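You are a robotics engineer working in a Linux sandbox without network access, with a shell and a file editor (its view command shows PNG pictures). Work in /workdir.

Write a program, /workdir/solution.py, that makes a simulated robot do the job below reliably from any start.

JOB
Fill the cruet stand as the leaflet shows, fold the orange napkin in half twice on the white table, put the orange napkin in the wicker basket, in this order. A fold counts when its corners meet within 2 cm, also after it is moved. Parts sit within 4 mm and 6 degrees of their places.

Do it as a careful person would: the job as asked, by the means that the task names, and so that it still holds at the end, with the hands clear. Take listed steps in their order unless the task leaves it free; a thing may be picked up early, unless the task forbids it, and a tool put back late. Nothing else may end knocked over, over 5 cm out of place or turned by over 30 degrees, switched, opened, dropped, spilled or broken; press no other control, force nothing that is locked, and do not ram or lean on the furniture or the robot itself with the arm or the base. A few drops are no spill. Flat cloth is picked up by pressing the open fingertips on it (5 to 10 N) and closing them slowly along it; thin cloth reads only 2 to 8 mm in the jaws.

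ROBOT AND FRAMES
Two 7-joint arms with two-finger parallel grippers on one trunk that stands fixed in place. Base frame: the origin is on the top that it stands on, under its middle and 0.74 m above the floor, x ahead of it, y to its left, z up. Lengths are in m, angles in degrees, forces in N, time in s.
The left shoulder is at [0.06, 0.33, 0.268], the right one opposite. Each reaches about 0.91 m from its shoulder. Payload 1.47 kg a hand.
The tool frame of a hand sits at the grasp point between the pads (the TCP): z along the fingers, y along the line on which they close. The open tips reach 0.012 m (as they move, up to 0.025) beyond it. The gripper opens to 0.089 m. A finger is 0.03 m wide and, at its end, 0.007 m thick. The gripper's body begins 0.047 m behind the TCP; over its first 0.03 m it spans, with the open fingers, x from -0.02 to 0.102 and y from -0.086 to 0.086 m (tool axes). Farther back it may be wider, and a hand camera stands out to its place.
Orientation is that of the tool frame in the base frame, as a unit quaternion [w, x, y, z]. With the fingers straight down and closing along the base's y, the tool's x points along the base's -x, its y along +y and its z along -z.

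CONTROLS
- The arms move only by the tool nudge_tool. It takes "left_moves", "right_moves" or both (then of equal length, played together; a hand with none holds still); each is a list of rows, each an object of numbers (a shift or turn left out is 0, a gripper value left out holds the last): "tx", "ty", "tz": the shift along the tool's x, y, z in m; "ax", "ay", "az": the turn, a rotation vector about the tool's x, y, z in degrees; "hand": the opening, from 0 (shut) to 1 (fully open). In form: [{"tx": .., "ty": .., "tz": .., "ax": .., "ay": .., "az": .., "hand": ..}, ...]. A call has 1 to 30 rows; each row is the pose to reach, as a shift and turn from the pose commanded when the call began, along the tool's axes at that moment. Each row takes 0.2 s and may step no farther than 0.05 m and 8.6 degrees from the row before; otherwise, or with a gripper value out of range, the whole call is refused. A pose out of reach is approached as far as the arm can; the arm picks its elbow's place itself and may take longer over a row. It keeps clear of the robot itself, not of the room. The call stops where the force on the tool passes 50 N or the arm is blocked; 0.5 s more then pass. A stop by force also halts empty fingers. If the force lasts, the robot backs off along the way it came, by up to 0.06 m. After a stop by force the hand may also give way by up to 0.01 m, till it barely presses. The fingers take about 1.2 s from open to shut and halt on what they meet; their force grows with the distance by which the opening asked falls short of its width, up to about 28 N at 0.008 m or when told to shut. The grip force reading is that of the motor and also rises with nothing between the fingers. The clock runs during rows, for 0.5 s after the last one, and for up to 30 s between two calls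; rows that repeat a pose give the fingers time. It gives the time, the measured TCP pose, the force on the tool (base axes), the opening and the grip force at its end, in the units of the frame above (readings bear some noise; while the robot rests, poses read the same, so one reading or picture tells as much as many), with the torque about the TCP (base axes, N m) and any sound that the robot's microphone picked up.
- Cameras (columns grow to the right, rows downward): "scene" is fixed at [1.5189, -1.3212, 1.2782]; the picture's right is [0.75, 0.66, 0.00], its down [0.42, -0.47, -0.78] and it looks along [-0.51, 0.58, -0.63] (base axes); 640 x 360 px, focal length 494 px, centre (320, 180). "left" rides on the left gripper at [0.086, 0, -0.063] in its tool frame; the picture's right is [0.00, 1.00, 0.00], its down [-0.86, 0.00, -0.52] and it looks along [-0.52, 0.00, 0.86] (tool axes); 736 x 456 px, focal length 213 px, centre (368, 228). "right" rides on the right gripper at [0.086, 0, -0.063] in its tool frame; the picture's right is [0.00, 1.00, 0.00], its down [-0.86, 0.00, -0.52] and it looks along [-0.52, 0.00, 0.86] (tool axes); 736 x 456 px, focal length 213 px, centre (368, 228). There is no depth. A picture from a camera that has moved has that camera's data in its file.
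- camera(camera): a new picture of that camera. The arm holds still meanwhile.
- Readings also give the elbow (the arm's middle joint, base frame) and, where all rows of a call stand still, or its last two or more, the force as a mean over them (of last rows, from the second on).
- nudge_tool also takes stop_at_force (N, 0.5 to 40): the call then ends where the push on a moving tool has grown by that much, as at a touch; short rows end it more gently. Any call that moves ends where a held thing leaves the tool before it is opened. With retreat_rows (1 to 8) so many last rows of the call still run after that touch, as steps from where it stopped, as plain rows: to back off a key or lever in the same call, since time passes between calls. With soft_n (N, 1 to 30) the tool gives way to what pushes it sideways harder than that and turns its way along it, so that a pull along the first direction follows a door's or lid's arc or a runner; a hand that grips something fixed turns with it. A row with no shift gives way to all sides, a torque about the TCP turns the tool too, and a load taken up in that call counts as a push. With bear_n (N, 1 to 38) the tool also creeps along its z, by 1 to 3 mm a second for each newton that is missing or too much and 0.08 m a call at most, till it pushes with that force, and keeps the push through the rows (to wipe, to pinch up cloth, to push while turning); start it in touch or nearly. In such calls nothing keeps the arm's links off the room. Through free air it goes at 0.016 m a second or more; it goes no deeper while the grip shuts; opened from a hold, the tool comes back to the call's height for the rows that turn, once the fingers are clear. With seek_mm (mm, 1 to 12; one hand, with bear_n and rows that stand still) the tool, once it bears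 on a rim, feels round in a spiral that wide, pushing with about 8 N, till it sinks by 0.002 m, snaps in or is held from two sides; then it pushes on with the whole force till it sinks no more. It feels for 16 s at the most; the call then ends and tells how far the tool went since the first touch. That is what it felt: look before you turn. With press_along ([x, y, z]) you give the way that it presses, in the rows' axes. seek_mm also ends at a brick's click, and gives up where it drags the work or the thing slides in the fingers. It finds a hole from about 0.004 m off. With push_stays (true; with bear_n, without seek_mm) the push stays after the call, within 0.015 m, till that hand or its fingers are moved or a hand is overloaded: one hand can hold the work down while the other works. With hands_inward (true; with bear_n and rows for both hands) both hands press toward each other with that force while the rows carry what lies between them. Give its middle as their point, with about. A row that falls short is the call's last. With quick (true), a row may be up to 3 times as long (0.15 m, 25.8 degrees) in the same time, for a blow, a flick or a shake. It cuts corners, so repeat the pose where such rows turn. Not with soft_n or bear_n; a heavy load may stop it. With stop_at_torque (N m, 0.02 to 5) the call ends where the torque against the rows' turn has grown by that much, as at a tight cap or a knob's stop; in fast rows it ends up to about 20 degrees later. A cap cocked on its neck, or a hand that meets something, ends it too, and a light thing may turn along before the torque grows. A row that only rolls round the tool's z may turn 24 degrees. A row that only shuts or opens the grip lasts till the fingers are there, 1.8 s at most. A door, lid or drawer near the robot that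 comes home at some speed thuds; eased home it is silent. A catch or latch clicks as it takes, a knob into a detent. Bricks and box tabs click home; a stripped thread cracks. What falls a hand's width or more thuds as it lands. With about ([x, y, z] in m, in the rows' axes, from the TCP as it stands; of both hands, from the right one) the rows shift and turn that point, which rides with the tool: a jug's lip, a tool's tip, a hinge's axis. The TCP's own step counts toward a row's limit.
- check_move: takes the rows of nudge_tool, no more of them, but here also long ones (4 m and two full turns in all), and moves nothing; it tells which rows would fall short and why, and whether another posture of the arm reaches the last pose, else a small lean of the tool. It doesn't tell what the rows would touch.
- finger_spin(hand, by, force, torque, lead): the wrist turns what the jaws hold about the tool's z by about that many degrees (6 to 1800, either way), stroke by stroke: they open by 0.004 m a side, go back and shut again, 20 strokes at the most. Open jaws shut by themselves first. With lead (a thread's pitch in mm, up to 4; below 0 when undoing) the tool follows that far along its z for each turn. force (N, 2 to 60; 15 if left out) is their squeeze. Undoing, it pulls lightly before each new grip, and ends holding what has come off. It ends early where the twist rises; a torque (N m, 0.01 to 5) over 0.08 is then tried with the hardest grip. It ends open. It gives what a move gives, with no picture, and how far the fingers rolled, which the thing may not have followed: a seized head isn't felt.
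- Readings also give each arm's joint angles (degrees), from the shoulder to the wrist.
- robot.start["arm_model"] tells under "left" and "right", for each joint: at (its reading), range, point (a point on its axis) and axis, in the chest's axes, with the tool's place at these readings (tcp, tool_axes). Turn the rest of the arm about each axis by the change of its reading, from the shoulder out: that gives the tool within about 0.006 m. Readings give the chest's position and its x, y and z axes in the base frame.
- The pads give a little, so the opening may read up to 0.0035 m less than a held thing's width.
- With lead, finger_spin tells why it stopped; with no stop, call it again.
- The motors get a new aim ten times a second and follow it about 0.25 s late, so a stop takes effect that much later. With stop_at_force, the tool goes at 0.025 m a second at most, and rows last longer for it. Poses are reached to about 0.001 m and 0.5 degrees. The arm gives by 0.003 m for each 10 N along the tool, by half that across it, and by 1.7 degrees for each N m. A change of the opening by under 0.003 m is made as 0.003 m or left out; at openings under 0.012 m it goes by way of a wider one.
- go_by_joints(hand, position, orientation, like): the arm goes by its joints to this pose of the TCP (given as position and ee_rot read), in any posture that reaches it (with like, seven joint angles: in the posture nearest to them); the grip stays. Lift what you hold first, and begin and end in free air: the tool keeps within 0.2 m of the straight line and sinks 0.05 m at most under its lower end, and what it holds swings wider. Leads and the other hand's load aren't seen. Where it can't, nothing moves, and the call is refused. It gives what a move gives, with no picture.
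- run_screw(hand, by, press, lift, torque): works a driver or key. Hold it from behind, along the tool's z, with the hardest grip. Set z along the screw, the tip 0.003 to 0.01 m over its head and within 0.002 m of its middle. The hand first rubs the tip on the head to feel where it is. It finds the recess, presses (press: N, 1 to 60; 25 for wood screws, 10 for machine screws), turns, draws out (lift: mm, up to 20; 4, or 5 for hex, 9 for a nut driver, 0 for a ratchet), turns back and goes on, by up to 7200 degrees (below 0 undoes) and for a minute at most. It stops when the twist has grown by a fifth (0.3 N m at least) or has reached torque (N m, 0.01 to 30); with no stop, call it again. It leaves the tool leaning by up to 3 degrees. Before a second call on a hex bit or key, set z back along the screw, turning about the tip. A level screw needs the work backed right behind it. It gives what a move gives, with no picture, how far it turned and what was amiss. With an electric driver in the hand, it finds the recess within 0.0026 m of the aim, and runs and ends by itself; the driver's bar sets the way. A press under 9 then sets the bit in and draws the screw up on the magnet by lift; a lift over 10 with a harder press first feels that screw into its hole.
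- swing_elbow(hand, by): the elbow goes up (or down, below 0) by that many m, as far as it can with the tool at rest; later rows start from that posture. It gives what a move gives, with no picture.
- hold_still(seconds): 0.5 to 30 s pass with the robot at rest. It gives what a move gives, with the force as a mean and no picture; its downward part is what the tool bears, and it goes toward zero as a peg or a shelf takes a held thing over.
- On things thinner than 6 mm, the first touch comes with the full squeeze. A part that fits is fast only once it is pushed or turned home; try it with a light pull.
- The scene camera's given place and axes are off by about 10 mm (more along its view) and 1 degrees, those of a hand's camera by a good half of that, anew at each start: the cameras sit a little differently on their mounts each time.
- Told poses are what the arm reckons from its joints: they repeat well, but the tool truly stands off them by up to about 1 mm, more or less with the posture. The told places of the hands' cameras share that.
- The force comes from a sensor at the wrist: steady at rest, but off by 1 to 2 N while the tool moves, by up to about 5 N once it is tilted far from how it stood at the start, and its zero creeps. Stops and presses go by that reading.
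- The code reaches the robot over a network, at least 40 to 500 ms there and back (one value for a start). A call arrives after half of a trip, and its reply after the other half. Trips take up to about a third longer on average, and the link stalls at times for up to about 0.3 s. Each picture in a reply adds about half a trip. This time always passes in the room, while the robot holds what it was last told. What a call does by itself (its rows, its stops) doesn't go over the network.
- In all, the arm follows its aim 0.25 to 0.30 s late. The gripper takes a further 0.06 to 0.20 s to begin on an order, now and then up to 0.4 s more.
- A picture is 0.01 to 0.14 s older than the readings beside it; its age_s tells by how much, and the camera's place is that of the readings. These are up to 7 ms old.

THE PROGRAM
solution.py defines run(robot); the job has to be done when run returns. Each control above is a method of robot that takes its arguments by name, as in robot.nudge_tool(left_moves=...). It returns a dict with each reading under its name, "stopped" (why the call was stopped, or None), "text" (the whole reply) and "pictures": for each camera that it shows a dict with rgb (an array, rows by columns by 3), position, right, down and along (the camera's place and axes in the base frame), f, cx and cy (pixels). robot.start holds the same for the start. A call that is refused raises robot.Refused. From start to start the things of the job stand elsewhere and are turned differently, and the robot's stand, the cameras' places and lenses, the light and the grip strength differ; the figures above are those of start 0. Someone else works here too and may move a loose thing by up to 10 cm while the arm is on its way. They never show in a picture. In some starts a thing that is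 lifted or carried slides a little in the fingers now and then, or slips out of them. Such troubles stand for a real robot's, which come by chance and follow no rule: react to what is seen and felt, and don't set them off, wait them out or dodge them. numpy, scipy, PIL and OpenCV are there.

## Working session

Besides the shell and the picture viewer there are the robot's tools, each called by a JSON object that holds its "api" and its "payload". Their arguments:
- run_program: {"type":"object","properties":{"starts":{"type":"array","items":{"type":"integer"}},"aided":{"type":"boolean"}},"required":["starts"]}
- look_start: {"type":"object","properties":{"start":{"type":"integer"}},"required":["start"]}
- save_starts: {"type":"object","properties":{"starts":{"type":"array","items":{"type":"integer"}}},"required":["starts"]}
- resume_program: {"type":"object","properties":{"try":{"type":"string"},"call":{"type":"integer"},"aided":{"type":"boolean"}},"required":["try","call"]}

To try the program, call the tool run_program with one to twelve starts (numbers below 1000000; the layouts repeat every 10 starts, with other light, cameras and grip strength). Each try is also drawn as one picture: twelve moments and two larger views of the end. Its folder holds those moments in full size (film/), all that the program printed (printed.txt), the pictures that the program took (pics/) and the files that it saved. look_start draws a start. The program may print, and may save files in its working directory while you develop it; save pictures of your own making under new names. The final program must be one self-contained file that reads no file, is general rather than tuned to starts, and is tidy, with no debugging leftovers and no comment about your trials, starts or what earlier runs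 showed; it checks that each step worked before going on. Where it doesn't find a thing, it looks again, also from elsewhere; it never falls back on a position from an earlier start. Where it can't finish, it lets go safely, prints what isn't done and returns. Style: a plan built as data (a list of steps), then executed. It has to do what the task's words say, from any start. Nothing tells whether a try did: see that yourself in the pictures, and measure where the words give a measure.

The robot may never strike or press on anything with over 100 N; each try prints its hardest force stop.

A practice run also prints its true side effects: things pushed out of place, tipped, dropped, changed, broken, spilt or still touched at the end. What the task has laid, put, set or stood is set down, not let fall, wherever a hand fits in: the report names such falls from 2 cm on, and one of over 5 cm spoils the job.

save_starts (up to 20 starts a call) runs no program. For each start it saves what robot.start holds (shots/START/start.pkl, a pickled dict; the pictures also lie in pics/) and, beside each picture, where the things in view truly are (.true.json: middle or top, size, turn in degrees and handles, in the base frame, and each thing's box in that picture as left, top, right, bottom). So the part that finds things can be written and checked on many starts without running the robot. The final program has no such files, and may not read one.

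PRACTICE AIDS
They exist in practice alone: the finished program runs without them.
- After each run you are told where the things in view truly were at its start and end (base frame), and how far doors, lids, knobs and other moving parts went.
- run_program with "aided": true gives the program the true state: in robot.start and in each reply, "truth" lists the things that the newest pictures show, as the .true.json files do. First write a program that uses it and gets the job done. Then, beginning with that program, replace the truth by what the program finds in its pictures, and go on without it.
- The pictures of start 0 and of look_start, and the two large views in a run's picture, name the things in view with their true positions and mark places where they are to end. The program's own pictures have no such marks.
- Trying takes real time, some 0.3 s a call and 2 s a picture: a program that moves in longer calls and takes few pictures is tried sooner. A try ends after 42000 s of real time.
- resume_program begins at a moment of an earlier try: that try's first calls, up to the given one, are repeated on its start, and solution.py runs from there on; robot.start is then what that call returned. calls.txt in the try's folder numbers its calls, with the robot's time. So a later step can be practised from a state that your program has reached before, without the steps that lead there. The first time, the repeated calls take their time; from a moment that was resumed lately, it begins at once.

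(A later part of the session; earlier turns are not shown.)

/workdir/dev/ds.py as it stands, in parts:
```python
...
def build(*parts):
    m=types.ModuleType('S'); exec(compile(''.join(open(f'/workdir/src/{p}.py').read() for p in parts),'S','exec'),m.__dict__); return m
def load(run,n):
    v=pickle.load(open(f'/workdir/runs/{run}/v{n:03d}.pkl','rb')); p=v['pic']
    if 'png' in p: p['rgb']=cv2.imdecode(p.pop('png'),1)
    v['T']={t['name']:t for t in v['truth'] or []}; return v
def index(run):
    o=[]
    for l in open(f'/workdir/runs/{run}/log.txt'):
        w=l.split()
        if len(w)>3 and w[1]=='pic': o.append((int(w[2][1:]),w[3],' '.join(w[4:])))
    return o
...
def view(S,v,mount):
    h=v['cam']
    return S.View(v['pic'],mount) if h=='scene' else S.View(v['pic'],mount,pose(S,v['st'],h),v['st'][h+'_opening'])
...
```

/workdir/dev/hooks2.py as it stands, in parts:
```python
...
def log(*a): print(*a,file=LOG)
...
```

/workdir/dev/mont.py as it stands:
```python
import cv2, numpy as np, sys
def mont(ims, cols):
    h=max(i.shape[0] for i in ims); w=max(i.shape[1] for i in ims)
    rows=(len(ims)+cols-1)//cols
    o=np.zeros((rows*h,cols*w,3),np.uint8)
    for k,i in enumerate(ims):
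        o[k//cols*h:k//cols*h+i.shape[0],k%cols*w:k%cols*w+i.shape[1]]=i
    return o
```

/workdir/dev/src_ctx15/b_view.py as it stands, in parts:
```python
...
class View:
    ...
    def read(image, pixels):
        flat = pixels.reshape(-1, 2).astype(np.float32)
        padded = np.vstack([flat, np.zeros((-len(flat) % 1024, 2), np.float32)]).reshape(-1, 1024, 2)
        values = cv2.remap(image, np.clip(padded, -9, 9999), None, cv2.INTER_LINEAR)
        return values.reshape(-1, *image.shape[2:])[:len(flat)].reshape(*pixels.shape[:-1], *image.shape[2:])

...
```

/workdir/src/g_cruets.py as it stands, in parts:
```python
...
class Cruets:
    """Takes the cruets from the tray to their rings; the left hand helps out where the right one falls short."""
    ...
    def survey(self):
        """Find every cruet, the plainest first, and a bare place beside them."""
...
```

{"api": "run_program", "payload": {"starts": [13,24,29,30,38,39,41,42,43,45,46,47], "aided": true}}

```text
start 13: the program ran to its end; ended at 485 s after 258 calls; force stops 0; side effects: none; picture: runs/053_start13/film.png
truly, at the start (base frame, m): cruet stand middle [0.466, 0.052, 0.082], turned 91.0 degrees; table oil bottle middle [0.665, -0.168, 0.068], turned 87.0 degrees; green sauce bottle middle [0.755, -0.174, 0.068], turned 87.0 degrees; table vinegar bottle middle [0.575, -0.163, 0.068], turned 87.0 degrees; table salt shaker middle [0.626, -0.241, 0.037], turned 87.0 degrees; table pepper shaker middle [0.766, -0.249, 0.037], turned 87.0 degrees; table paprika shaker middle [0.556, -0.237, 0.037], turned 87.0 degrees; toothpick holder middle [0.696, -0.245, 0.037], turned 87.0 degrees; orange napkin middle [0.645, 0.561, 0.0], its own corners [[0.838, 0.402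, 0.001], [0.802, 0.743, 0.001], [0.461, 0.714, 0.001], [0.497, 0.372, 0.001]], 100% lying open; white table top [0.39, 0.175, 0.0], turned 90.0 degrees; wicker basket inside top [0.71, 0.126, 0.004], turned 93.0 degrees; cruet leaflet middle [0.258, -0.163, 0.133], turned 97.0 degrees
truly, at the end (base frame, m): cruet stand middle [0.466, 0.052, 0.082], turned 91.0 degrees; table oil bottle middle [0.443, -0.02, 0.078], turned 71.0 degrees; green sauce bottle middle [0.442, 0.051, 0.078], turned 75.0 degrees; table vinegar bottle middle [0.442, 0.123, 0.078], turned 69.0 degrees; table salt shaker middle [0.509, -0.033, 0.047], turned 78.0 degrees; table pepper shaker middle [0.508, 0.024, 0.047], turned 81.0 degrees; table paprika shaker middle [0.507, 0.08, 0.047], turned 76.0 degrees; toothpick holder middle [0.508, 0.137, 0.047], turned 81.0 degrees; orange napkin middle [0.699, 0.111, 0.008], its own corners [[0.772, 0.185, 0.01], [0.75, 0.203, 0.005], [0.78, 0.205, 0.005], [0.774, 0.204, 0.006]], 28% lying open; white table top [0.39, 0.175, 0.0], turned 90.0 degrees; wicker basket inside top [0.71, 0.126, 0.004], turned 93.0 degrees; wicker basket middle [0.71, 0.126, 0.019], turned 93.0 degrees; cruet leaflet middle [0.258, -0.163, 0.133], turned 97.0 degrees; brown cruet tray middle [0.663, -0.201, 0.006], turned 87.0 degrees
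truly, parts that move: burger press plunger slides from 0 (shut) to 85 (open) mm: -0 at the start, -0 to -0 on the way, -0 at the end; salad spinner basket turns from 0 (shut) to 360 (open) degrees: -0 at the start, -0 to -0 on the way, -0 at the end; salad spinner lid turns from 0 (shut) to 105 (open) degrees: -0 at the start, -0 to -0 on the way, -0 at the end
The stand is filled, and the napkin lies folded in the basket.
tooth rim x1  o 2.5 2.5  F1 R (8,-4) L (29,-12) | o 4.4  F2 (6,11) (9,6,-9) (-20,18,-9) MAX 31 z 24 | o 3.2  BASKET (2,19) (8,20) (-22,18) MAX 30 z 36 |

start 24: the program ran to its end; ended at 556 s after 280 calls; force stops 0; side effects: none; picture: runs/053_start24/film.png
truly, at the start (base frame, m): cruet stand middle [0.485, 0.005, 0.082], turned 90.0 degrees; table oil bottle middle [0.636, -0.18, 0.068], turned 98.0 degrees; green sauce bottle middle [0.725, -0.168, 0.068], turned 98.0 degrees; table vinegar bottle middle [0.547, -0.192, 0.068], turned 98.0 degrees; table salt shaker middle [0.611, -0.259, 0.037], turned 98.0 degrees; table pepper shaker middle [0.75, -0.241, 0.037], turned 98.0 degrees; table paprika shaker middle [0.542, -0.268, 0.037], turned 98.0 degrees; toothpick holder middle [0.68, -0.25, 0.037], turned 98.0 degrees; orange napkin middle [0.647, 0.527, 0.0], its own corners [[0.813, 0.34, 0.001], [0.83, 0.683, 0.001], [0.489, 0.707, 0.001], [0.472, 0.364, 0.001]], 100% lying open; white table top [0.39, 0.125, 0.0], turned 90.0 degrees; wicker basket inside top [0.699, 0.159, 0.004], turned 95.0 degrees; cruet leaflet middle [0.252, -0.215, 0.133], turned 87.0 degrees; brown cruet tray middle [0.64, -0.213, 0.006], turned 98.0 degrees; wicker basket middle [0.699, 0.159, 0.019], turned 95.0 degrees
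truly, at the end (base frame, m): cruet stand middle [0.485, 0.005, 0.082], turned 90.0 degrees; table oil bottle middle [0.462, -0.067, 0.078], turned 83.0 degrees; green sauce bottle middle [0.461, 0.004, 0.078], turned 82.0 degrees; table vinegar bottle middle [0.461, 0.078, 0.078], turned 82.0 degrees; table salt shaker middle [0.528, -0.079, 0.047], turned 90.0 degrees; table pepper shaker middle [0.527, -0.024, 0.047], turned 83.0 degrees; table paprika shaker middle [0.527, 0.034, 0.047], turned 90.0 degrees; toothpick holder middle [0.528, 0.089, 0.047], turned 90.0 degrees; orange napkin middle [0.689, 0.153, 0.008], its own corners [[0.768, 0.229, 0.007], [0.753, 0.251, 0.005], [0.759, 0.252, 0.007], [0.759, 0.237, 0.009]], 28% lying open; white table top [0.39, 0.125, 0.0], turned 90.0 degrees; wicker basket inside top [0.7, 0.159, 0.004], turned 95.0 degrees; wicker basket middle [0.7, 0.159, 0.019], turned 95.0 degrees; cruet leaflet middle [0.252, -0.215, 0.133], turned 87.0 degrees; brown cruet tray middle [0.64, -0.213, 0.006], turned 98.0 degrees
truly, parts that move: burger press plunger slides from 0 (shut) to 85 (open) mm: -0 at the start, -0 to -0 on the way, -0 at the end; salad spinner basket turns from 0 (shut) to 360 (open) degrees: -0 at the start, -0 to -0 on the way, -0 at the end
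The stand is filled, and the napkin lies folded in the basket.
green rim x3  vineg rim x1  peppe rim x1  o 2.3 2.3  F1 R (-4,2) L (7,-4) | o 4.4  F2 (-1,6) (0,0) (-7,4) MAX 8 z 29 | o 11.2  BASKET (-9,8) (-9,23) (-15,22) MAX 26 z 36 |

start 29: the program ran to its end; ended at 490 s after 272 calls; force stops 0; side effects: none; picture: runs/053_start29/film.png
truly, at the start (base frame, m): cruet stand middle [0.464, -0.236, 0.082], turned 92.0 degrees; table oil bottle middle [0.669, -0.44, 0.068], turned 94.0 degrees; green sauce bottle middle [0.759, -0.433, 0.068], turned 94.0 degrees; table vinegar bottle middle [0.579, -0.446, 0.068], turned 94.0 degrees; table salt shaker middle [0.639, -0.517, 0.037], turned 94.0 degrees; table pepper shaker middle [0.779, -0.507, 0.037], turned 94.0 degrees; table paprika shaker middle [0.57, -0.522, 0.037], turned 94.0 degrees; toothpick holder middle [0.709, -0.512, 0.037], turned 94.0 degrees; orange napkin middle [0.611, 0.243, 0.0], its own corners [[0.772, 0.051, 0.001], [0.798, 0.394, 0.001], [0.458, 0.427, 0.001], [0.432, 0.084, 0.001]], 100% lying open; white table top [0.39, -0.125, 0.0], turned 90.0 degrees; wicker basket inside top [0.706, -0.089, 0.004], turned 88.0 degrees; cruet leaflet middle [0.261, -0.465, 0.133], turned 93.0 degrees
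truly, at the end (base frame, m): cruet stand middle [0.464, -0.236, 0.082], turned 92.0 degrees; table oil bottle middle [0.443, -0.308, 0.078], turned 106.0 degrees; green sauce bottle middle [0.441, -0.237, 0.078], turned 104.0 degrees; table vinegar bottle middle [0.439, -0.163, 0.078], turned 108.0 degrees; table salt shaker middle [0.509, -0.319, 0.047], turned 114.0 degrees; table pepper shaker middle [0.508, -0.262, 0.047], turned 106.0 degrees; table paprika shaker middle [0.506, -0.206, 0.047], turned 118.0 degrees; toothpick holder middle [0.505, -0.15, 0.047], turned 115.0 degrees; orange napkin middle [0.698, -0.114, 0.009], its own corners [[0.792, -0.05, 0.007], [0.79, -0.048, 0.005], [0.791, -0.046, 0.006], [0.786, -0.046, 0.007]], 26% lying open; white table top [0.39, -0.125, 0.0], turned 90.0 degrees; wicker basket inside top [0.706, -0.089, 0.004], turned 88.0 degrees; wicker basket middle [0.706, -0.089, 0.019], turned 88.0 degrees; cruet leaflet middle [0.261, -0.465, 0.133], turned 93.0 degrees; brown cruet tray middle [0.671, -0.473, 0.006], turned 94.0 degrees
truly, parts that move: burger press plunger slides from 0 (shut) to 85 (open) mm: -0 at the start, -0 to -0 on the way, -0 at the end; salad spinner lid turns from 0 (shut) to 105 (open) degrees: -0 at the start, -0 to -0 on the way, -0 at the end; salad spinner basket turns from 0 (shut) to 360 (open) degrees: -0 at the start, -0 to -0 on the way, -0 at the end; salad spinner crank turns from 0 (shut) to 360 (open) degrees: -0 at the start, -0 to -0 on the way, -0 at the end
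The stand is filled, and the napkin lies folded in the basket.
peppe setdown o 2.1 2.5  F1 R (-4,5) L (4,-3) | o 4.0  F2 (-4,4) (2,-3) (-3,0) MAX 9 z 29 | o 2.9  BASKET (-6,4) (-1,4) (-2,2) MAX 7 z 35 |

start 30: the program ran to its end; ended at 482 s after 260 calls; force stops 0; side effects: none; picture: runs/053_start30/film.png
truly, at the start (base frame, m): cruet stand middle [0.485, -0.145, 0.082], turned 90.0 degrees; table oil bottle middle [0.676, -0.338, 0.068], turned 81.0 degrees; green sauce bottle middle [0.765, -0.353, 0.068], turned 81.0 degrees; table vinegar bottle middle [0.587, -0.323, 0.068], turned 81.0 degrees; table salt shaker middle [0.629, -0.406, 0.037], turned 81.0 degrees; table pepper shaker middle [0.767, -0.429, 0.037], turned 81.0 degrees; table paprika shaker middle [0.56, -0.394, 0.037], turned 81.0 degrees; toothpick holder middle [0.698, -0.418, 0.037], turned 81.0 degrees; orange napkin middle [0.663, 0.375, 0.0], its own corners [[0.838, 0.196, 0.001], [0.839, 0.54, 0.001], [0.497, 0.547, 0.001], [0.496, 0.203, 0.001]], 100% lying open; white table top [0.39, -0.025, 0.0], turned 90.0 degrees; wicker basket inside top [0.7, 0.006, 0.004], turned 94.0 degrees; cruet leaflet middle [0.229, -0.368, 0.133], turned 86.0 degrees
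truly, at the end (base frame, m): cruet stand middle [0.485, -0.145, 0.082], turned 90.0 degrees; table oil bottle middle [0.461, -0.217, 0.078], turned 82.0 degrees; green sauce bottle middle [0.461, -0.145, 0.078], turned 82.0 degrees; table vinegar bottle middle [0.461, -0.073, 0.078], turned 81.0 degrees; table salt shaker middle [0.528, -0.229, 0.047], turned 88.0 degrees; table pepper shaker middle [0.527, -0.173, 0.047], turned 89.0 degrees; table paprika shaker middle [0.527, -0.117, 0.047], turned 88.0 degrees; toothpick holder middle [0.528, -0.061, 0.047], turned 89.0 degrees; orange napkin middle [0.688, -0.008, 0.008], its own corners [[0.759, 0.078, 0.007], [0.755, 0.087, 0.005], [0.758, 0.086, 0.005], [0.753, 0.081, 0.006]], 27% lying open; white table top [0.39, -0.025, 0.0], turned 90.0 degrees; wicker basket inside top [0.7, 0.006, 0.004], turned 94.0 degrees; wicker basket middle [0.7, 0.006, 0.019], turned 94.0 degrees; cruet leaflet middle [0.229, -0.368, 0.133], turned 86.0 degrees; brown cruet tray middle [0.671, -0.37, 0.006], turned 81.0 degrees
truly, parts that move: burger press plunger slides from 0 (shut) to 85 (open) mm: -0 at the start, -0 to -0 on the way, -0 at the end; take-away box inner wall turns from 90 (shut) to 0 (open) degrees: 0 at the start, 0 to 0 on the way, 0 at the end; salad spinner basket turns from 0 (shut) to 360 (open) degrees: -0 at the start, -0 to -0 on the way, -0 at the end; salad spinner lid turns from 0 (shut) to 105 (open) degrees: -0 at the start, -0 to -0 on the way, -0 at the end
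The stand is filled, and the napkin lies folded in the basket.
o 2.4 2.4  F1 R (-5,4,8) L (9,-3) | o 4.1  F2 (0,5) (3,-3) (-5,1) MAX 8 z 34 | o 10.8  BASKET (-6,3) (-1,8) (-4,9) MAX 10 z 31 |

start 38: the program ran to its end; ended at 516 s after 284 calls; force stops 0; side effects: none; picture: runs/053_start38/film.png
truly, at the start (base frame, m): cruet stand middle [0.472, -0.242, 0.082], turned 89.0 degrees; table oil bottle middle [0.676, -0.435, 0.068], turned 96.0 degrees; green sauce bottle middle [0.765, -0.425, 0.068], turned 96.0 degrees; table vinegar bottle middle [0.586, -0.445, 0.068], turned 96.0 degrees; table salt shaker middle [0.649, -0.514, 0.037], turned 96.0 degrees; table pepper shaker middle [0.788, -0.498, 0.037], turned 96.0 degrees; table paprika shaker middle [0.58, -0.521, 0.037], turned 96.0 degrees; toothpick holder middle [0.719, -0.506, 0.037], turned 96.0 degrees; orange napkin middle [0.638, 0.286, 0.0], its own corners [[0.808, 0.102, 0.001], [0.818, 0.445, 0.001], [0.477, 0.463, 0.001], [0.466, 0.119, 0.001]], 100% lying open; white table top [0.39, -0.125, 0.0], turned 90.0 degrees; wicker basket inside top [0.697, -0.11, 0.004], turned 100.0 degrees; cruet leaflet middle [0.269, -0.472, 0.133], turned 95.0 degrees
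truly, at the end (base frame, m): cruet stand middle [0.472, -0.242, 0.082], turned 89.0 degrees; table oil bottle middle [0.447, -0.313, 0.078], turned 104.0 degrees; green sauce bottle middle [0.448, -0.242, 0.078], turned 99.0 degrees; table vinegar bottle middle [0.45, -0.169, 0.078], turned 108.0 degrees; table salt shaker middle [0.513, -0.326, 0.047], turned 112.0 degrees; table pepper shaker middle [0.514, -0.271, 0.047], turned 105.0 degrees; table paprika shaker middle [0.515, -0.214, 0.047], turned 116.0 degrees; toothpick holder middle [0.517, -0.159, 0.047], turned 115.0 degrees; orange napkin middle [0.683, -0.133, 0.008], its own corners [[0.753, -0.043, 0.007], [0.749, -0.039, 0.005], [0.75, -0.04, 0.006], [0.745, -0.041, 0.007]], 26% lying open; white table top [0.39, -0.125, 0.0], turned 90.0 degrees; wicker basket inside top [0.697, -0.11, 0.004], turned 100.0 degrees; wicker basket middle [0.697, -0.11, 0.019], turned 100.0 degrees; cruet leaflet middle [0.269, -0.472, 0.133], turned 95.0 degrees; brown cruet tray middle [0.679, -0.468, 0.006], turned 96.0 degrees
truly, parts that move: burger press plunger slides from 0 (shut) to 85 (open) mm: -0 at the start, -0 to -0 on the way, -0 at the end; salad spinner basket turns from 0 (shut) to 360 (open) degrees: -0 at the start, -0 to -0 on the way, -0 at the end; salad spinner lid turns from 0 (shut) to 105 (open) degrees: -0 at the start, -0 to -0 on the way, -0 at the end
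The stand is filled, and the napkin lies folded in the basket.
oil b pick: stopped in row 5 (right hand): the held thing left the tool; the commanded pose is now the measured one peppe setdown o 2.3 2.0  F1 R (-4,5) L (5,-3) | o 4.0  F2 (-4,5) (1,-2) (-4,0) MAX 8 z 29 | o 3.6  BASKET (-8,2) (-3,3) (-4,4) MAX 8 z 37 |

start 39: the program ran to its end; ended at 550 s after 290 calls; force stops 0; side effects: none; picture: runs/053_start39/film.png
truly, at the start (base frame, m): cruet stand middle [0.464, -0.236, 0.082], turned 92.0 degrees; table oil bottle middle [0.669, -0.44, 0.068], turned 94.0 degrees; green sauce bottle middle [0.759, -0.433, 0.068], turned 94.0 degrees; table vinegar bottle middle [0.579, -0.446, 0.068], turned 94.0 degrees; table salt shaker middle [0.639, -0.517, 0.037], turned 94.0 degrees; table pepper shaker middle [0.779, -0.507, 0.037], turned 94.0 degrees; table paprika shaker middle [0.57, -0.522, 0.037], turned 94.0 degrees; toothpick holder middle [0.709, -0.512, 0.037], turned 94.0 degrees; orange napkin middle [0.611, 0.243, 0.0], its own corners [[0.772, 0.051, 0.001], [0.798, 0.394, 0.001], [0.458, 0.427, 0.001], [0.432, 0.084, 0.001]], 100% lying open; white table top [0.39, -0.125, 0.0], turned 90.0 degrees; wicker basket inside top [0.706, -0.089, 0.004], turned 88.0 degrees; cruet leaflet middle [0.261, -0.465, 0.133], turned 93.0 degrees
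truly, at the end (base frame, m): cruet stand middle [0.464, -0.235, 0.082], turned 92.0 degrees; table oil bottle middle [0.442, -0.307, 0.078], turned 107.0 degrees; green sauce bottle middle [0.44, -0.235, 0.078], turned 104.0 degrees; table vinegar bottle middle [0.439, -0.163, 0.078], turned 108.0 degrees; table salt shaker middle [0.508, -0.317, 0.047], turned 115.0 degrees; table pepper shaker middle [0.507, -0.261, 0.047], turned 106.0 degrees; table paprika shaker middle [0.505, -0.206, 0.047], turned 117.0 degrees; toothpick holder middle [0.504, -0.15, 0.047], turned 112.0 degrees; orange napkin middle [0.69, -0.105, 0.008], its own corners [[0.78, -0.034, 0.006], [0.769, -0.021, 0.005], [0.769, -0.023, 0.006], [0.769, -0.025, 0.007]], 27% lying open; wicker basket inside top [0.706, -0.089, 0.004], turned 88.0 degrees; wicker basket middle [0.706, -0.089, 0.019], turned 88.0 degrees; cruet leaflet middle [0.261, -0.465, 0.133], turned 93.0 degrees; brown cruet tray middle [0.671, -0.473, 0.006], turned 94.0 degrees
truly, parts that move: burger press plunger slides from 0 (shut) to 85 (open) mm: -0 at the start, -0 to -0 on the way, -0 at the end; take-away box inner wall turns from 90 (shut) to 0 (open) degrees: 0 at the start, 0 to 0 on the way, 0 at the end; salad spinner lid turns from 0 (shut) to 105 (open) degrees: -0 at the start, -0 to -0 on the way, -0 at the end; salad spinner basket turns from 0 (shut) to 360 (open) degrees: -0 at the start, -0 to -0 on the way, -0 at the end; salad spinner crank turns from 0 (shut) to 360 (open) degrees: -0 at the start, -0 to -0 on the way, -0 at the end
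The stand is filled, and the napkin lies folded in the basket.
salt  rim x1  peppe setdown papri rim x2  tooth rim x1  o 2.0 2.0  F1 R (-5,5) L (5,-4) | o 4.0  F2 (-5,5) (-1,-4) (-5,0) MAX 9 z 29 | o 12.5  BASKET (-11,9) (-11,11) (-11,13) MAX 17 z 41 |

start 41: the program ran to its end; ended at 466 s after 264 calls; force stops 0; side effects: none; picture: runs/053_start41/film.png
truly, at the start (base frame, m): cruet stand middle [0.485, -0.045, 0.082], turned 90.0 degrees; table oil bottle middle [0.684, -0.261, 0.068], turned 88.0 degrees; green sauce bottle middle [0.774, -0.265, 0.068], turned 88.0 degrees; table vinegar bottle middle [0.594, -0.257, 0.068], turned 88.0 degrees; table salt shaker middle [0.646, -0.334, 0.037], turned 88.0 degrees; table pepper shaker middle [0.785, -0.34, 0.037], turned 88.0 degrees; table paprika shaker middle [0.576, -0.331, 0.037], turned 88.0 degrees; toothpick holder middle [0.716, -0.337, 0.037], turned 88.0 degrees; orange napkin middle [0.612, 0.437, 0.0], its own corners [[0.8, 0.272, 0.001], [0.774, 0.615, 0.001], [0.433, 0.595, 0.001], [0.459, 0.252, 0.001]], 100% lying open; white table top [0.39, 0.075, 0.0], turned 90.0 degrees; wicker basket inside top [0.693, 0.087, 0.004], turned 91.0 degrees; cruet leaflet middle [0.27, -0.297, 0.133], turned 90.0 degrees
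truly, at the end (base frame, m): cruet stand middle [0.485, -0.045, 0.082], turned 90.0 degrees; table oil bottle middle [0.461, -0.118, 0.078], turned 82.0 degrees; green sauce bottle middle [0.461, -0.045, 0.078], turned 83.0 degrees; table vinegar bottle middle [0.461, 0.026, 0.078], turned 81.0 degrees; table salt shaker middle [0.527, -0.128, 0.047], turned 87.0 degrees; table pepper shaker middle [0.527, -0.073, 0.047], turned 81.0 degrees; table paprika shaker middle [0.527, -0.017, 0.047], turned 88.0 degrees; toothpick holder middle [0.528, 0.039, 0.047], turned 88.0 degrees; orange napkin middle [0.672, 0.077, 0.008], its own corners [[0.739, 0.166, 0.007], [0.741, 0.17, 0.005], [0.741, 0.167, 0.006], [0.735, 0.168, 0.006]], 26% lying open; white table top [0.39, 0.075, 0.0], turned 90.0 degrees; wicker basket inside top [0.693, 0.087, 0.004], turned 91.0 degrees; wicker basket middle [0.693, 0.087, 0.019], turned 91.0 degrees; cruet leaflet middle [0.27, -0.297, 0.133], turned 90.0 degrees; brown cruet tray middle [0.682, -0.294, 0.006], turned 88.0 degrees
truly, parts that move: burger press plunger slides from 0 (shut) to 85 (open) mm: -0 at the start, -0 to -0 on the way, -0 at the end; salad spinner lid turns from 0 (shut) to 105 (open) degrees: -0 at the start, -0 to -0 on the way, -0 at the end; salad spinner basket turns from 0 (shut) to 360 (open) degrees: -0 at the start, -0 to -0 on the way, -0 at the end
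The stand is filled, and the napkin lies folded in the basket.
peppe setdown o 2.4 2.4  F1 R (-3,5) L (6,-3) | o 4.4  F2 (-3,5) (4,-4) (-2,-1) MAX 11 z 31 | o 3.5  BASKET (-4,2) (2,1) (2,4) MAX 6 z 32 |

start 42: the program ran to its end; ended at 483 s after 261 calls; force stops 0; side effects: none; picture: runs/053_start42/film.png
truly, at the start (base frame, m): cruet stand middle [0.485, -0.249, 0.082], turned 91.0 degrees; table oil bottle middle [0.639, -0.441, 0.068], turned 93.0 degrees; green sauce bottle middle [0.729, -0.436, 0.068], turned 93.0 degrees; table vinegar bottle middle [0.549, -0.446, 0.068], turned 93.0 degrees; table salt shaker middle [0.608, -0.518, 0.037], turned 93.0 degrees; table pepper shaker middle [0.748, -0.51, 0.037], turned 93.0 degrees; table paprika shaker middle [0.538, -0.521, 0.037], turned 93.0 degrees; toothpick holder middle [0.678, -0.514, 0.037], turned 93.0 degrees; orange napkin middle [0.619, 0.246, 0.0], its own corners [[0.805, 0.078, 0.001], [0.784, 0.421, 0.001], [0.442, 0.407, 0.001], [0.463, 0.064, 0.001]], 100% lying open; white table top [0.39, -0.125, 0.0], turned 90.0 degrees; wicker basket inside top [0.699, -0.117, 0.004], turned 88.0 degrees; cruet leaflet middle [0.239, -0.46, 0.133], turned 93.0 degrees
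truly, at the end (base frame, m): cruet stand middle [0.486, -0.249, 0.082], turned 90.0 degrees; table oil bottle middle [0.462, -0.321, 0.078], turned 102.0 degrees; green sauce bottle middle [0.462, -0.249, 0.078], turned 102.0 degrees; table vinegar bottle middle [0.461, -0.176, 0.078], turned 106.0 degrees; table salt shaker middle [0.529, -0.333, 0.047], turned 113.0 degrees; table pepper shaker middle [0.529, -0.278, 0.047], turned 102.0 degrees; table paprika shaker middle [0.528, -0.221, 0.047], turned 116.0 degrees; toothpick holder middle [0.527, -0.166, 0.047], turned 111.0 degrees; orange napkin middle [0.682, -0.114, 0.009], its own corners [[0.747, -0.023, 0.007], [0.752, -0.027, 0.005], [0.756, -0.025, 0.006], [0.745, -0.018, 0.006]], 26% lying open; wicker basket inside top [0.7, -0.12, 0.004], turned 88.0 degrees; wicker basket middle [0.7, -0.12, 0.019], turned 88.0 degrees; brown cruet tray middle [0.641, -0.474, 0.006], turned 93.0 degrees; cruet leaflet middle [0.239, -0.461, 0.133], turned 92.0 degrees
truly, parts that move: burger press plunger slides from 0 (shut) to 85 (open) mm: -0 at the start, -0 to -0 on the way, -0 at the end; salad spinner basket turns from 0 (shut) to 360 (open) degrees: -0 at the start, -0 to -0 on the way, -0 at the end; salad spinner lid turns from 0 (shut) to 105 (open) degrees: -0 at the start, -0 to -0 on the way, -0 at the end; salad spinner crank turns from 0 (shut) to 360 (open) degrees: -0 at the start, -0 to -0 on the way, -0 at the end
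The stand is filled, and the napkin lies folded in the basket.
tooth rim x1  o 2.3 2.3  F1 R (-1,6) L (5,-2) | o 4.8  F2 (-1,5) (0,-5) (-5,-3) MAX 10 z 29 | o 3.2  BASKET (-2,5) (9,-2) (5,-4) MAX 13 z 31 |

start 43: the program ran to its end; ended at 488 s after 268 calls; force stops 0; side effects: none; picture: runs/053_start43/film.png
truly, at the start (base frame, m): cruet stand middle [0.466, 0.052, 0.082], turned 91.0 degrees; table oil bottle middle [0.665, -0.168, 0.068], turned 87.0 degrees; green sauce bottle middle [0.755, -0.174, 0.068], turned 87.0 degrees; table vinegar bottle middle [0.575, -0.163, 0.068], turned 87.0 degrees; table salt shaker middle [0.626, -0.241, 0.037], turned 87.0 degrees; table pepper shaker middle [0.766, -0.249, 0.037], turned 87.0 degrees; table paprika shaker middle [0.556, -0.237, 0.037], turned 87.0 degrees; toothpick holder middle [0.696, -0.245, 0.037], turned 87.0 degrees; orange napkin middle [0.645, 0.561, 0.0], its own corners [[0.838, 0.402, 0.001], [0.802, 0.743, 0.001], [0.461, 0.714, 0.001], [0.497, 0.372, 0.001]], 100% lying open; white table top [0.39, 0.175, 0.0], turned 90.0 degrees; wicker basket inside top [0.71, 0.126, 0.004], turned 93.0 degrees
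truly, at the end (base frame, m): cruet stand middle [0.467, 0.052, 0.082], turned 90.0 degrees; table oil bottle middle [0.444, -0.02, 0.078], turned 72.0 degrees; green sauce bottle middle [0.443, 0.052, 0.078], turned 75.0 degrees; table vinegar bottle middle [0.443, 0.124, 0.078], turned 69.0 degrees; table salt shaker middle [0.51, -0.032, 0.047], turned 80.0 degrees; table pepper shaker middle [0.51, 0.024, 0.047], turned 81.0 degrees; table paprika shaker middle [0.509, 0.08, 0.047], turned 77.0 degrees; toothpick holder middle [0.508, 0.137, 0.047], turned 80.0 degrees; orange napkin middle [0.693, 0.12, 0.008], its own corners [[0.76, 0.207, 0.007], [0.757, 0.211, 0.005], [0.762, 0.213, 0.006], [0.755, 0.218, 0.007]], 27% lying open; white table top [0.39, 0.175, 0.0], turned 90.0 degrees; wicker basket inside top [0.711, 0.124, 0.004], turned 93.0 degrees; wicker basket middle [0.711, 0.124, 0.019], turned 93.0 degrees; cruet leaflet middle [0.258, -0.163, 0.133], turned 97.0 degrees; brown cruet tray middle [0.663, -0.201, 0.006], turned 87.0 degrees
truly, parts that move: burger press plunger slides from 0 (shut) to 85 (open) mm: -0 at the start, -0 to -0 on the way, -0 at the end; salad spinner lid turns from 0 (shut) to 105 (open) degrees: -0 at the start, -0 to -0 on the way, -0 at the end
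The stand is filled, and the napkin lies folded in the basket.
peppe rim x2  tooth rim x1  o 2.0 2.4  F1 R (-3,4) L (10,-5) | o 4.1  F2 (-2,7) (3,-4) (-7,1) MAX 12 z 31 | o 3.1  BASKET (-5,11) (2,6) (-3,4) MAX 12 z 34 |

start 45: the program ran to its end; ended at 578 s after 278 calls; force stops 0; side effects: none; picture: runs/053_start45/film.png
truly, at the start (base frame, m): cruet stand middle [0.485, -0.095, 0.082], turned 90.0 degrees; table oil bottle middle [0.65, -0.292, 0.068], turned 80.0 degrees; green sauce bottle middle [0.739, -0.308, 0.068], turned 80.0 degrees; table vinegar bottle middle [0.562, -0.277, 0.068], turned 80.0 degrees; table salt shaker middle [0.603, -0.36, 0.037], turned 80.0 degrees; table pepper shaker middle [0.741, -0.384, 0.037], turned 80.0 degrees; table paprika shaker middle [0.534, -0.348, 0.037], turned 80.0 degrees; toothpick holder middle [0.672, -0.372, 0.037], turned 80.0 degrees; orange napkin middle [0.665, 0.389, 0.0], its own corners [[0.834, 0.204, 0.001], [0.846, 0.547, 0.001], [0.505, 0.566, 0.001], [0.492, 0.223, 0.001]], 100% lying open; white table top [0.39, 0.025, 0.0], turned 90.0 degrees; wicker basket inside top [0.706, -0.007, 0.004], turned 98.0 degrees; cruet leaflet middle [0.249, -0.326, 0.133], turned 100.0 degrees
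truly, at the end (base frame, m): cruet stand middle [0.486, -0.095, 0.082], turned 90.0 degrees; table oil bottle middle [0.461, -0.167, 0.078], turned 76.0 degrees; green sauce bottle middle [0.461, -0.095, 0.078], turned 79.0 degrees; table vinegar bottle middle [0.462, -0.023, 0.078], turned 74.0 degrees; table salt shaker middle [0.528, -0.18, 0.047], turned 83.0 degrees; table pepper shaker middle [0.528, -0.124, 0.047], turned 82.0 degrees; table paprika shaker middle [0.527, -0.067, 0.047], turned 82.0 degrees; toothpick holder middle [0.528, -0.01, 0.047], turned 84.0 degrees; orange napkin middle [0.684, -0.017, 0.008], its own corners [[0.737, 0.081, 0.007], [0.741, 0.086, 0.005], [0.739, 0.08, 0.006], [0.733, 0.085, 0.006]], 26% lying open; white table top [0.39, 0.025, 0.0], turned 90.0 degrees; wicker basket inside top [0.706, -0.007, 0.004], turned 98.0 degrees; wicker basket middle [0.706, -0.007, 0.019], turned 98.0 degrees; cruet leaflet middle [0.249, -0.326, 0.133], turned 100.0 degrees; brown cruet tray middle [0.645, -0.325, 0.006], turned 80.0 degrees
truly, parts that move: burger press plunger slides from 0 (shut) to 85 (open) mm: -0 at the start, -0 to -0 on the way, -0 at the end; salad spinner basket turns from 0 (shut) to 360 (open) degrees: -0 at the start, -0 to -0 on the way, -0 at the end; salad spinner lid turns from 0 (shut) to 105 (open) degrees: -0 at the start, -0 to -0 on the way, -0 at the end; salad spinner crank turns from 0 (shut) to 360 (open) degrees: -0 at the start, -0 to -0 on the way, -0 at the end
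The stand is filled, and the napkin lies folded in the basket.
salt  rim x1  peppe rim x4  o 2.1 2.5  F1 R (-7,3) L (4,-4) | o 4.0  F2 (-6,7) (0,-3) (-4,0) MAX 11 z 29 | o 10.8  BASKET (-4,4) (2,-1) (4,5) MAX 8 z 35 |

start 46: the program ran to its end; ended at 543 s after 266 calls; force stops 0; side effects: none; picture: runs/053_start46/film.png
truly, at the start (base frame, m): cruet stand middle [0.485, -0.145, 0.082], turned 90.0 degrees; table oil bottle middle [0.662, -0.338, 0.068], turned 80.0 degrees; green sauce bottle middle [0.751, -0.353, 0.068], turned 80.0 degrees; table vinegar bottle middle [0.573, -0.323, 0.068], turned 80.0 degrees; table salt shaker middle [0.615, -0.406, 0.037], turned 80.0 degrees; table pepper shaker middle [0.753, -0.429, 0.037], turned 80.0 degrees; table paprika shaker middle [0.546, -0.394, 0.037], turned 80.0 degrees; toothpick holder middle [0.684, -0.418, 0.037], turned 80.0 degrees; orange napkin middle [0.582, 0.348, 0.0], its own corners [[0.793, 0.213, 0.001], [0.716, 0.548, 0.001], [0.381, 0.478, 0.001], [0.458, 0.143, 0.001]], 100% lying open; white table top [0.39, -0.025, 0.0], turned 90.0 degrees; wicker basket inside top [0.693, -0.042, 0.004], turned 92.0 degrees; cruet leaflet middle [0.254, -0.394, 0.133], turned 90.0 degrees
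truly, at the end (base frame, m): cruet stand middle [0.485, -0.145, 0.082], turned 90.0 degrees; table oil bottle middle [0.46, -0.218, 0.078], turned 81.0 degrees; green sauce bottle middle [0.461, -0.144, 0.078], turned 82.0 degrees; table vinegar bottle middle [0.461, -0.072, 0.078], turned 80.0 degrees; table salt shaker middle [0.527, -0.229, 0.047], turned 89.0 degrees; table pepper shaker middle [0.528, -0.172, 0.047], turned 88.0 degrees; table paprika shaker middle [0.527, -0.117, 0.047], turned 88.0 degrees; toothpick holder middle [0.528, -0.061, 0.047], turned 89.0 degrees; orange napkin middle [0.684, -0.059, 0.008], its own corners [[0.773, 0.017, 0.007], [0.763, 0.022, 0.005], [0.763, 0.021, 0.006], [0.762, 0.022, 0.007]], 27% lying open; white table top [0.39, -0.025, 0.0], turned 90.0 degrees; wicker basket inside top [0.693, -0.042, 0.004], turned 92.0 degrees; wicker basket middle [0.693, -0.042, 0.019], turned 92.0 degrees; cruet leaflet middle [0.254, -0.394, 0.133], turned 90.0 degrees; brown cruet tray middle [0.656, -0.37, 0.006], turned 80.0 degrees
truly, parts that move: burger press plunger slides from 0 (shut) to 85 (open) mm: -0 at the start, -0 to -0 on the way, -0 at the end; salad spinner basket turns from 0 (shut) to 360 (open) degrees: -0 at the start, -0 to -0 on the way, -0 at the end; salad spinner lid turns from 0 (shut) to 105 (open) degrees: -0 at the start, -0 to -0 on the way, -0 at the end
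The stand is filled, and the napkin lies folded in the basket.
o 2.4 2.4  F1 R (-8,4) L (3,-4) | o 4.6  F2 (-7,5) (-2,-7) (-5,-2) MAX 12 z 30 | o 11.5  BASKET (-11,5) (-10,4) (-10,5) MAX 12 z 41 |

start 47: the program ran to its end; ended at 213 s after 116 calls; force stops 0; side effects: none; picture: runs/053_start47/film.png
truly, at the start (base frame, m): cruet stand middle [0.485, -0.145, 0.082], turned 90.0 degrees; table oil bottle middle [0.654, -0.334, 0.068], turned 94.0 degrees; green sauce bottle middle [0.744, -0.328, 0.068], turned 94.0 degrees; table vinegar bottle middle [0.565, -0.341, 0.068], turned 94.0 degrees; table salt shaker middle [0.625, -0.412, 0.037], turned 94.0 degrees; table pepper shaker middle [0.764, -0.402, 0.037], turned 94.0 degrees; table paprika shaker middle [0.555, -0.416, 0.037], turned 94.0 degrees; toothpick holder middle [0.694, -0.407, 0.037], turned 94.0 degrees; orange napkin middle [0.653, 0.349, 0.0], its own corners [[0.836, 0.179, 0.001], [0.821, 0.522, 0.001], [0.479, 0.513, 0.001], [0.494, 0.17, 0.001]], 100% lying open; white table top [0.39, -0.025, 0.0], turned 90.0 degrees; wicker basket inside top [0.694, -0.009, 0.004], turned 88.0 degrees; cruet leaflet middle [0.227, -0.361, 0.133], turned 92.0 degrees
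truly, at the end (base frame, m): cruet stand middle [0.485, -0.145, 0.082], turned 90.0 degrees; table oil bottle middle [0.461, -0.216, 0.078], turned 98.0 degrees; green sauce bottle middle [0.461, -0.145, 0.078], turned 94.0 degrees; table vinegar bottle middle [0.461, -0.074, 0.078], turned 97.0 degrees; table salt shaker middle [0.526, -0.228, 0.047], turned 102.0 degrees; table pepper shaker middle [0.764, -0.402, 0.037], turned 94.0 degrees; table paprika shaker middle [0.555, -0.416, 0.037], turned 94.0 degrees; toothpick holder middle [0.694, -0.407, 0.037], turned 94.0 degrees; orange napkin middle [0.653, 0.349, 0.0], its own corners [[0.836, 0.179, 0.001], [0.821, 0.522, 0.001], [0.479, 0.513, 0.001], [0.494, 0.17, 0.001]], 100% lying open; white table top [0.39, -0.025, 0.0], turned 90.0 degrees; wicker basket inside top [0.694, -0.009, 0.004], turned 88.0 degrees; brown cruet tray middle [0.657, -0.367, 0.006], turned 94.0 degrees; wicker basket middle [0.694, -0.009, 0.019], turned 88.0 degrees; cruet leaflet middle [0.227, -0.361, 0.133], turned 92.0 degrees; burger press plunger middle [0.49, 0.72, 0.302], slid to -0.0 (shut 0.0, open 0.085)
truly, parts that move: burger press plunger slides from 0 (shut) to 85 (open) mm: -0 at the start, -0 to -0 on the way, -0 at the end
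Could not put the pepper shaker in its ring: a cruet stands out of reach
Not done: put the pepper shaker in its ring; put the paprika shaker in its ring; put the toothpick holder in its ring; fold the napkin in half; fold the napkin in half again; put the napkin in the basket
oil b pick: stopped in row 5 (right hand): the held thing left the tool; the commanded pose is now the measured one vineg rim x1  peppe pick: a cruet stands out of reach
```

```bash
cd /workdir; tail -8 runs/053_start47/log.txt | cut -c1-200; cd dev; cat > t35.py <<'E'
from ds import *
S=build('a_base','b_view','c_find','d_cruetfind','e_clothfind','f_eyes','g_cruets')
r=sys.argv[1]; ns=[n for n,c,t in index(r) if t.startswith('survey')]; print(ns)
L=open(f'../runs/{r}/log.txt').read(); st=np.array(L.split('## mounts')[1].split('} [')[1].split(']')[0].split(),float)
class E: stand=st
C=S.Cruets(None,E); it=iter(ns); TT={}
def views(spot):
    vs=[load(r,next(it)) for _ in range(2)]
    for v in vs: TT.update(v['T'])
    return [view(S,v,v['mount']) for v in vs]
C._views=views
fc=S.find_cruet
def f(*a):
    o=fc(*a); print(a[1].name[:6],o[0][:2].round(3),round(o[1],3),end='; '); return o
S.find_cruet=f
C.survey(); print()
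for c,p in C.feet.items(): print(c.name,p.round(3),next(t['centre'] for n,t in TT.items() if c.name in n))
cv2.imwrite('/tmp/a.png',np.hstack([load(r,n)['pic']['rgb'][...,::-1] for n in ns[:2]]))
E
python t35.py 053_start47; sed -n 1,75p ../src/d_cruetfind.py
```

```text
111 206.3 put_in_stand:salt/_seat/settle   R4 [0.5269, -0.2282, 0.1068] F[-0.5, -0.2, -0.7] M[0.03, -0.08, 0.02] o0.0314 g25.8 J[11.0, 11.1, 1.2, 124.8, -0.1, 44.0, 12.5]  
112 208.8 put_in_stand:salt/_seat  {'stop_at_force': 3} R5 [0.5272, -0.2287, 0.0715] F[-0.3, 0.0, 0.5] M[-0.03, -0.01, 0.01] o0.0314 g26.4 J[10.9, 15.1, 1.3, 126.2, -0.3, 38.5, 12.1] stopped in row 5 
113 210.0 put_in_stand:salt/_leave/_release   R1 [0.5272, -0.2286, 0.0714] F[0.0, 0.3, -0.2] M[-0.04, -0.01, 0.01] o0.0459 g0.1 J[10.9, 15.2, 1.3, 126.2, -0.3, 38.6, 12.1]  
114 211.3 put_in_stand:salt/_leave/_release/rise   R3 [0.5275, -0.2296, 0.1235] F[-0.1, 0.0, -0.3] M[0.0, -0.02, 0.01] o0.0459 g0.0 J[10.8, 9.3, 1.4, 124.0, -0.1, 46.5, 11.9]  
115 pic v030 right put_in_stand:salt/_leave
## TROUBLE _pick a cruet stands out of reach
## peppe pick: a cruet stands out of reach
116 213.0 let_go/rise   R4 [0.5271, -0.2289, 0.205] F[0.2, 0.3, -0.1] M[-0.05, 0.03, 0.0] o0.0459 g0.0 J[10.7, 2.7, 1.5, 117.7, 0.1, 59.4, 11.9]  
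[9, 10]
oil bo [ 0.654 -0.334] 0.398; green  [ 0.745 -0.327] 0.241; vinega [ 0.565 -0.34 ] 0.348; salt s [ 0.624 -0.412] 0.498; pepper [ 0.626 -0.414] 0.229; paprik [ 0.554 -0.417] 0.464; toothp [ 0.694 -0.407] 0.271; salt s [ 0.624 -0.412] 0.498; paprik [ 0.554 -0.417] 0.464; oil bo [ 0.654 -0.334] 0.398; vinega [ 0.565 -0.34 ] 0.348; toothp [ 0.694 -0.407] 0.271; green  [ 0.745 -0.327] 0.241; pepper [ 0.869 -0.332] 0.14; 
salt shaker [ 0.624 -0.412  0.004] [0.625, -0.412, 0.037]
paprika shaker [ 0.554 -0.417  0.004] [0.555, -0.416, 0.037]
oil bottle [ 0.654 -0.334  0.004] [0.654, -0.334, 0.068]
vinegar bottle [ 0.565 -0.34   0.004] [0.565, -0.341, 0.068]
toothpick holder [ 0.694 -0.407  0.004] [0.694, -0.407, 0.037]
green sauce bottle [ 0.745 -0.327  0.004] [0.744, -0.328, 0.068]
pepper shaker [ 0.869 -0.332  0.004] [0.764, -0.402, 0.037]


# ------------------------------------------------------------------ finding cruets

SURE = 0.12                  # the score from which a cruet counts as seen
UPRIGHT = np.eye(3)
Fallen = namedtuple("Fallen", "waist way tilt")


def lying(way, tilt=90):
    """The axes of a cruet that has tipped by tilt toward the bearing way."""
    return tip_over(tilt * heading(way)) @ spin(way)


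def cruet_marks(kind, feet, axes, eye):
    """For cruets at feet, seen from eye: points on their edges, points just ahead, painted points and their normals."""
    toward = ((eye - feet) @ axes)[:, None]
    distance, front = np.hypot(toward[..., 0], toward[..., 1]), np.arctan2(toward[..., 1], toward[..., 0])
    heights, radii = np.array(kind.outline).T
    hoops, paint = kind.hoops, kind.paint
    if axes is not UPRIGHT:
        hoops, paint = [(0.0, kind.radius, 60), (*hoops[0][:2], 60)], (0.005, paint[1])

    def surface(z, radius, angle):
        return feet[:, None] + np.stack(np.broadcast_arrays(
            radius * np.cos(front + angle), radius * np.sin(front + angle), z), -1) @ axes.T

    def flank(z, side):
        radius = np.interp(z, heights, radii)
        slope = (np.interp(z + 1e-4, heights, radii) - radius) / 1e-4
        reach = np.clip((radius - slope * (z - toward[..., 2])) / distance, -0.9, 0.9)
        return surface(z, radius, side * np.arccos(reach))

    z = np.linspace(heights[0], heights[-1] - 0.001, 12)
    edges = [[flank(z + lead / 100, side) for side in (-1, 1)]
             + [surface(top, radius, np.radians(np.linspace(-span, span, 12)) + lead)
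                for top, radius, span in hoops] for lead in (0, 0.02)]
    z, angle = np.repeat(np.linspace(*paint, 4), 3), np.tile([-0.7, 0, 0.7], 4)
    spots = surface(z, np.interp(z, heights, radii), angle)
    return np.hstack(edges[0]), np.hstack(edges[1]), spots, unit(spots - surface(z, 0.0, angle))


def likeness(view, spots, colour):
    """How much the spots have that colour, from 0 to 1."""
    (light, *hue), (right_light, *right_hue) = tints(view.at(view.tone, spots)), tints(np.asarray(colour))
    off = np.hypot(hue[0] - right_hue[0], hue[1] - right_hue[1]) / (0.045 + 0.25 * np.hypot(*right_hue))
    return np.exp(-(off ** 2 + (np.log(light / right_light + 0.01) / 0.6) ** 2) / 2)


def paint_match(view, colour, spots, normals):
    """The likeness of glossy spots, which mirror the ground where seen at a slant, and how much each tells."""
    facing = (unit(view.camera()[0] - spots) * normals).sum(-1)
    mirrors = 0.08 + 0.92 * np.exp(-(np.maximum(facing, 0)[..., None] / 0.33) ** 2)
    ground = view.at(view.tone, (spots + 0.015 * normals) * [1, 1, 0])
    return likeness(view, spots, colour + mirrors * (ground - colour)), (1 - mirrors[..., 0]) * view.sees(spots)


def cruet_score(views, cruet, feet, axes, step):
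    """How much the pictures look as if the cruet were at each of the feet, by its edges and its colours."""
    shape, shown, paint, telling = 0.0, 0.1, 0.5, 1.0
    height, radius, colour = cruet.kind.cap
    cap = feet[:, None] + np.array([(*radius * heading(a), height) for a in range(0, 360, 30)]) @ axes.T
    for view in views:
        eye = view.camera()[0]
        points, ahead, *painted = cruet_marks(cruet.kind, feet, axes, eye)
        size = step * view.focal / np.linalg.norm(points.mean((0, 1)) - eye)
        seen, cap_seen = view.sees(points).reshape(len(feet), -1, 6), view.sees(cap)
        edges = view.contrast(*image_normals(view, points, ahead), float(np.clip(np.round(size * 0.7) / 2, 0.5, 3)))
        stretches = (edges.reshape(seen.shape) * seen).sum(2) / (seen.sum(2) + 0.1)
        all_round = ((np.sqrt(stretches) * seen.sum(2)).sum(1) / (seen.sum((1, 2)) + 2)) ** 2
        capped = ((likeness(view, cap, colour) * cap_seen).sum(1) + 0.5) / (cap_seen.sum(1) + 1)
        like, tells = paint_match(view, cruet.colour, *painted)
        shape, shown = shape + all_round * (0.4 + 1.1 * capped) * seen.mean((1, 2)), shown + seen.mean((1, 2))
        paint, telling = paint + (like * tells).sum(1), telling + tells.sum(1)
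    return shape / shown * (0.1 + paint / telling)
```

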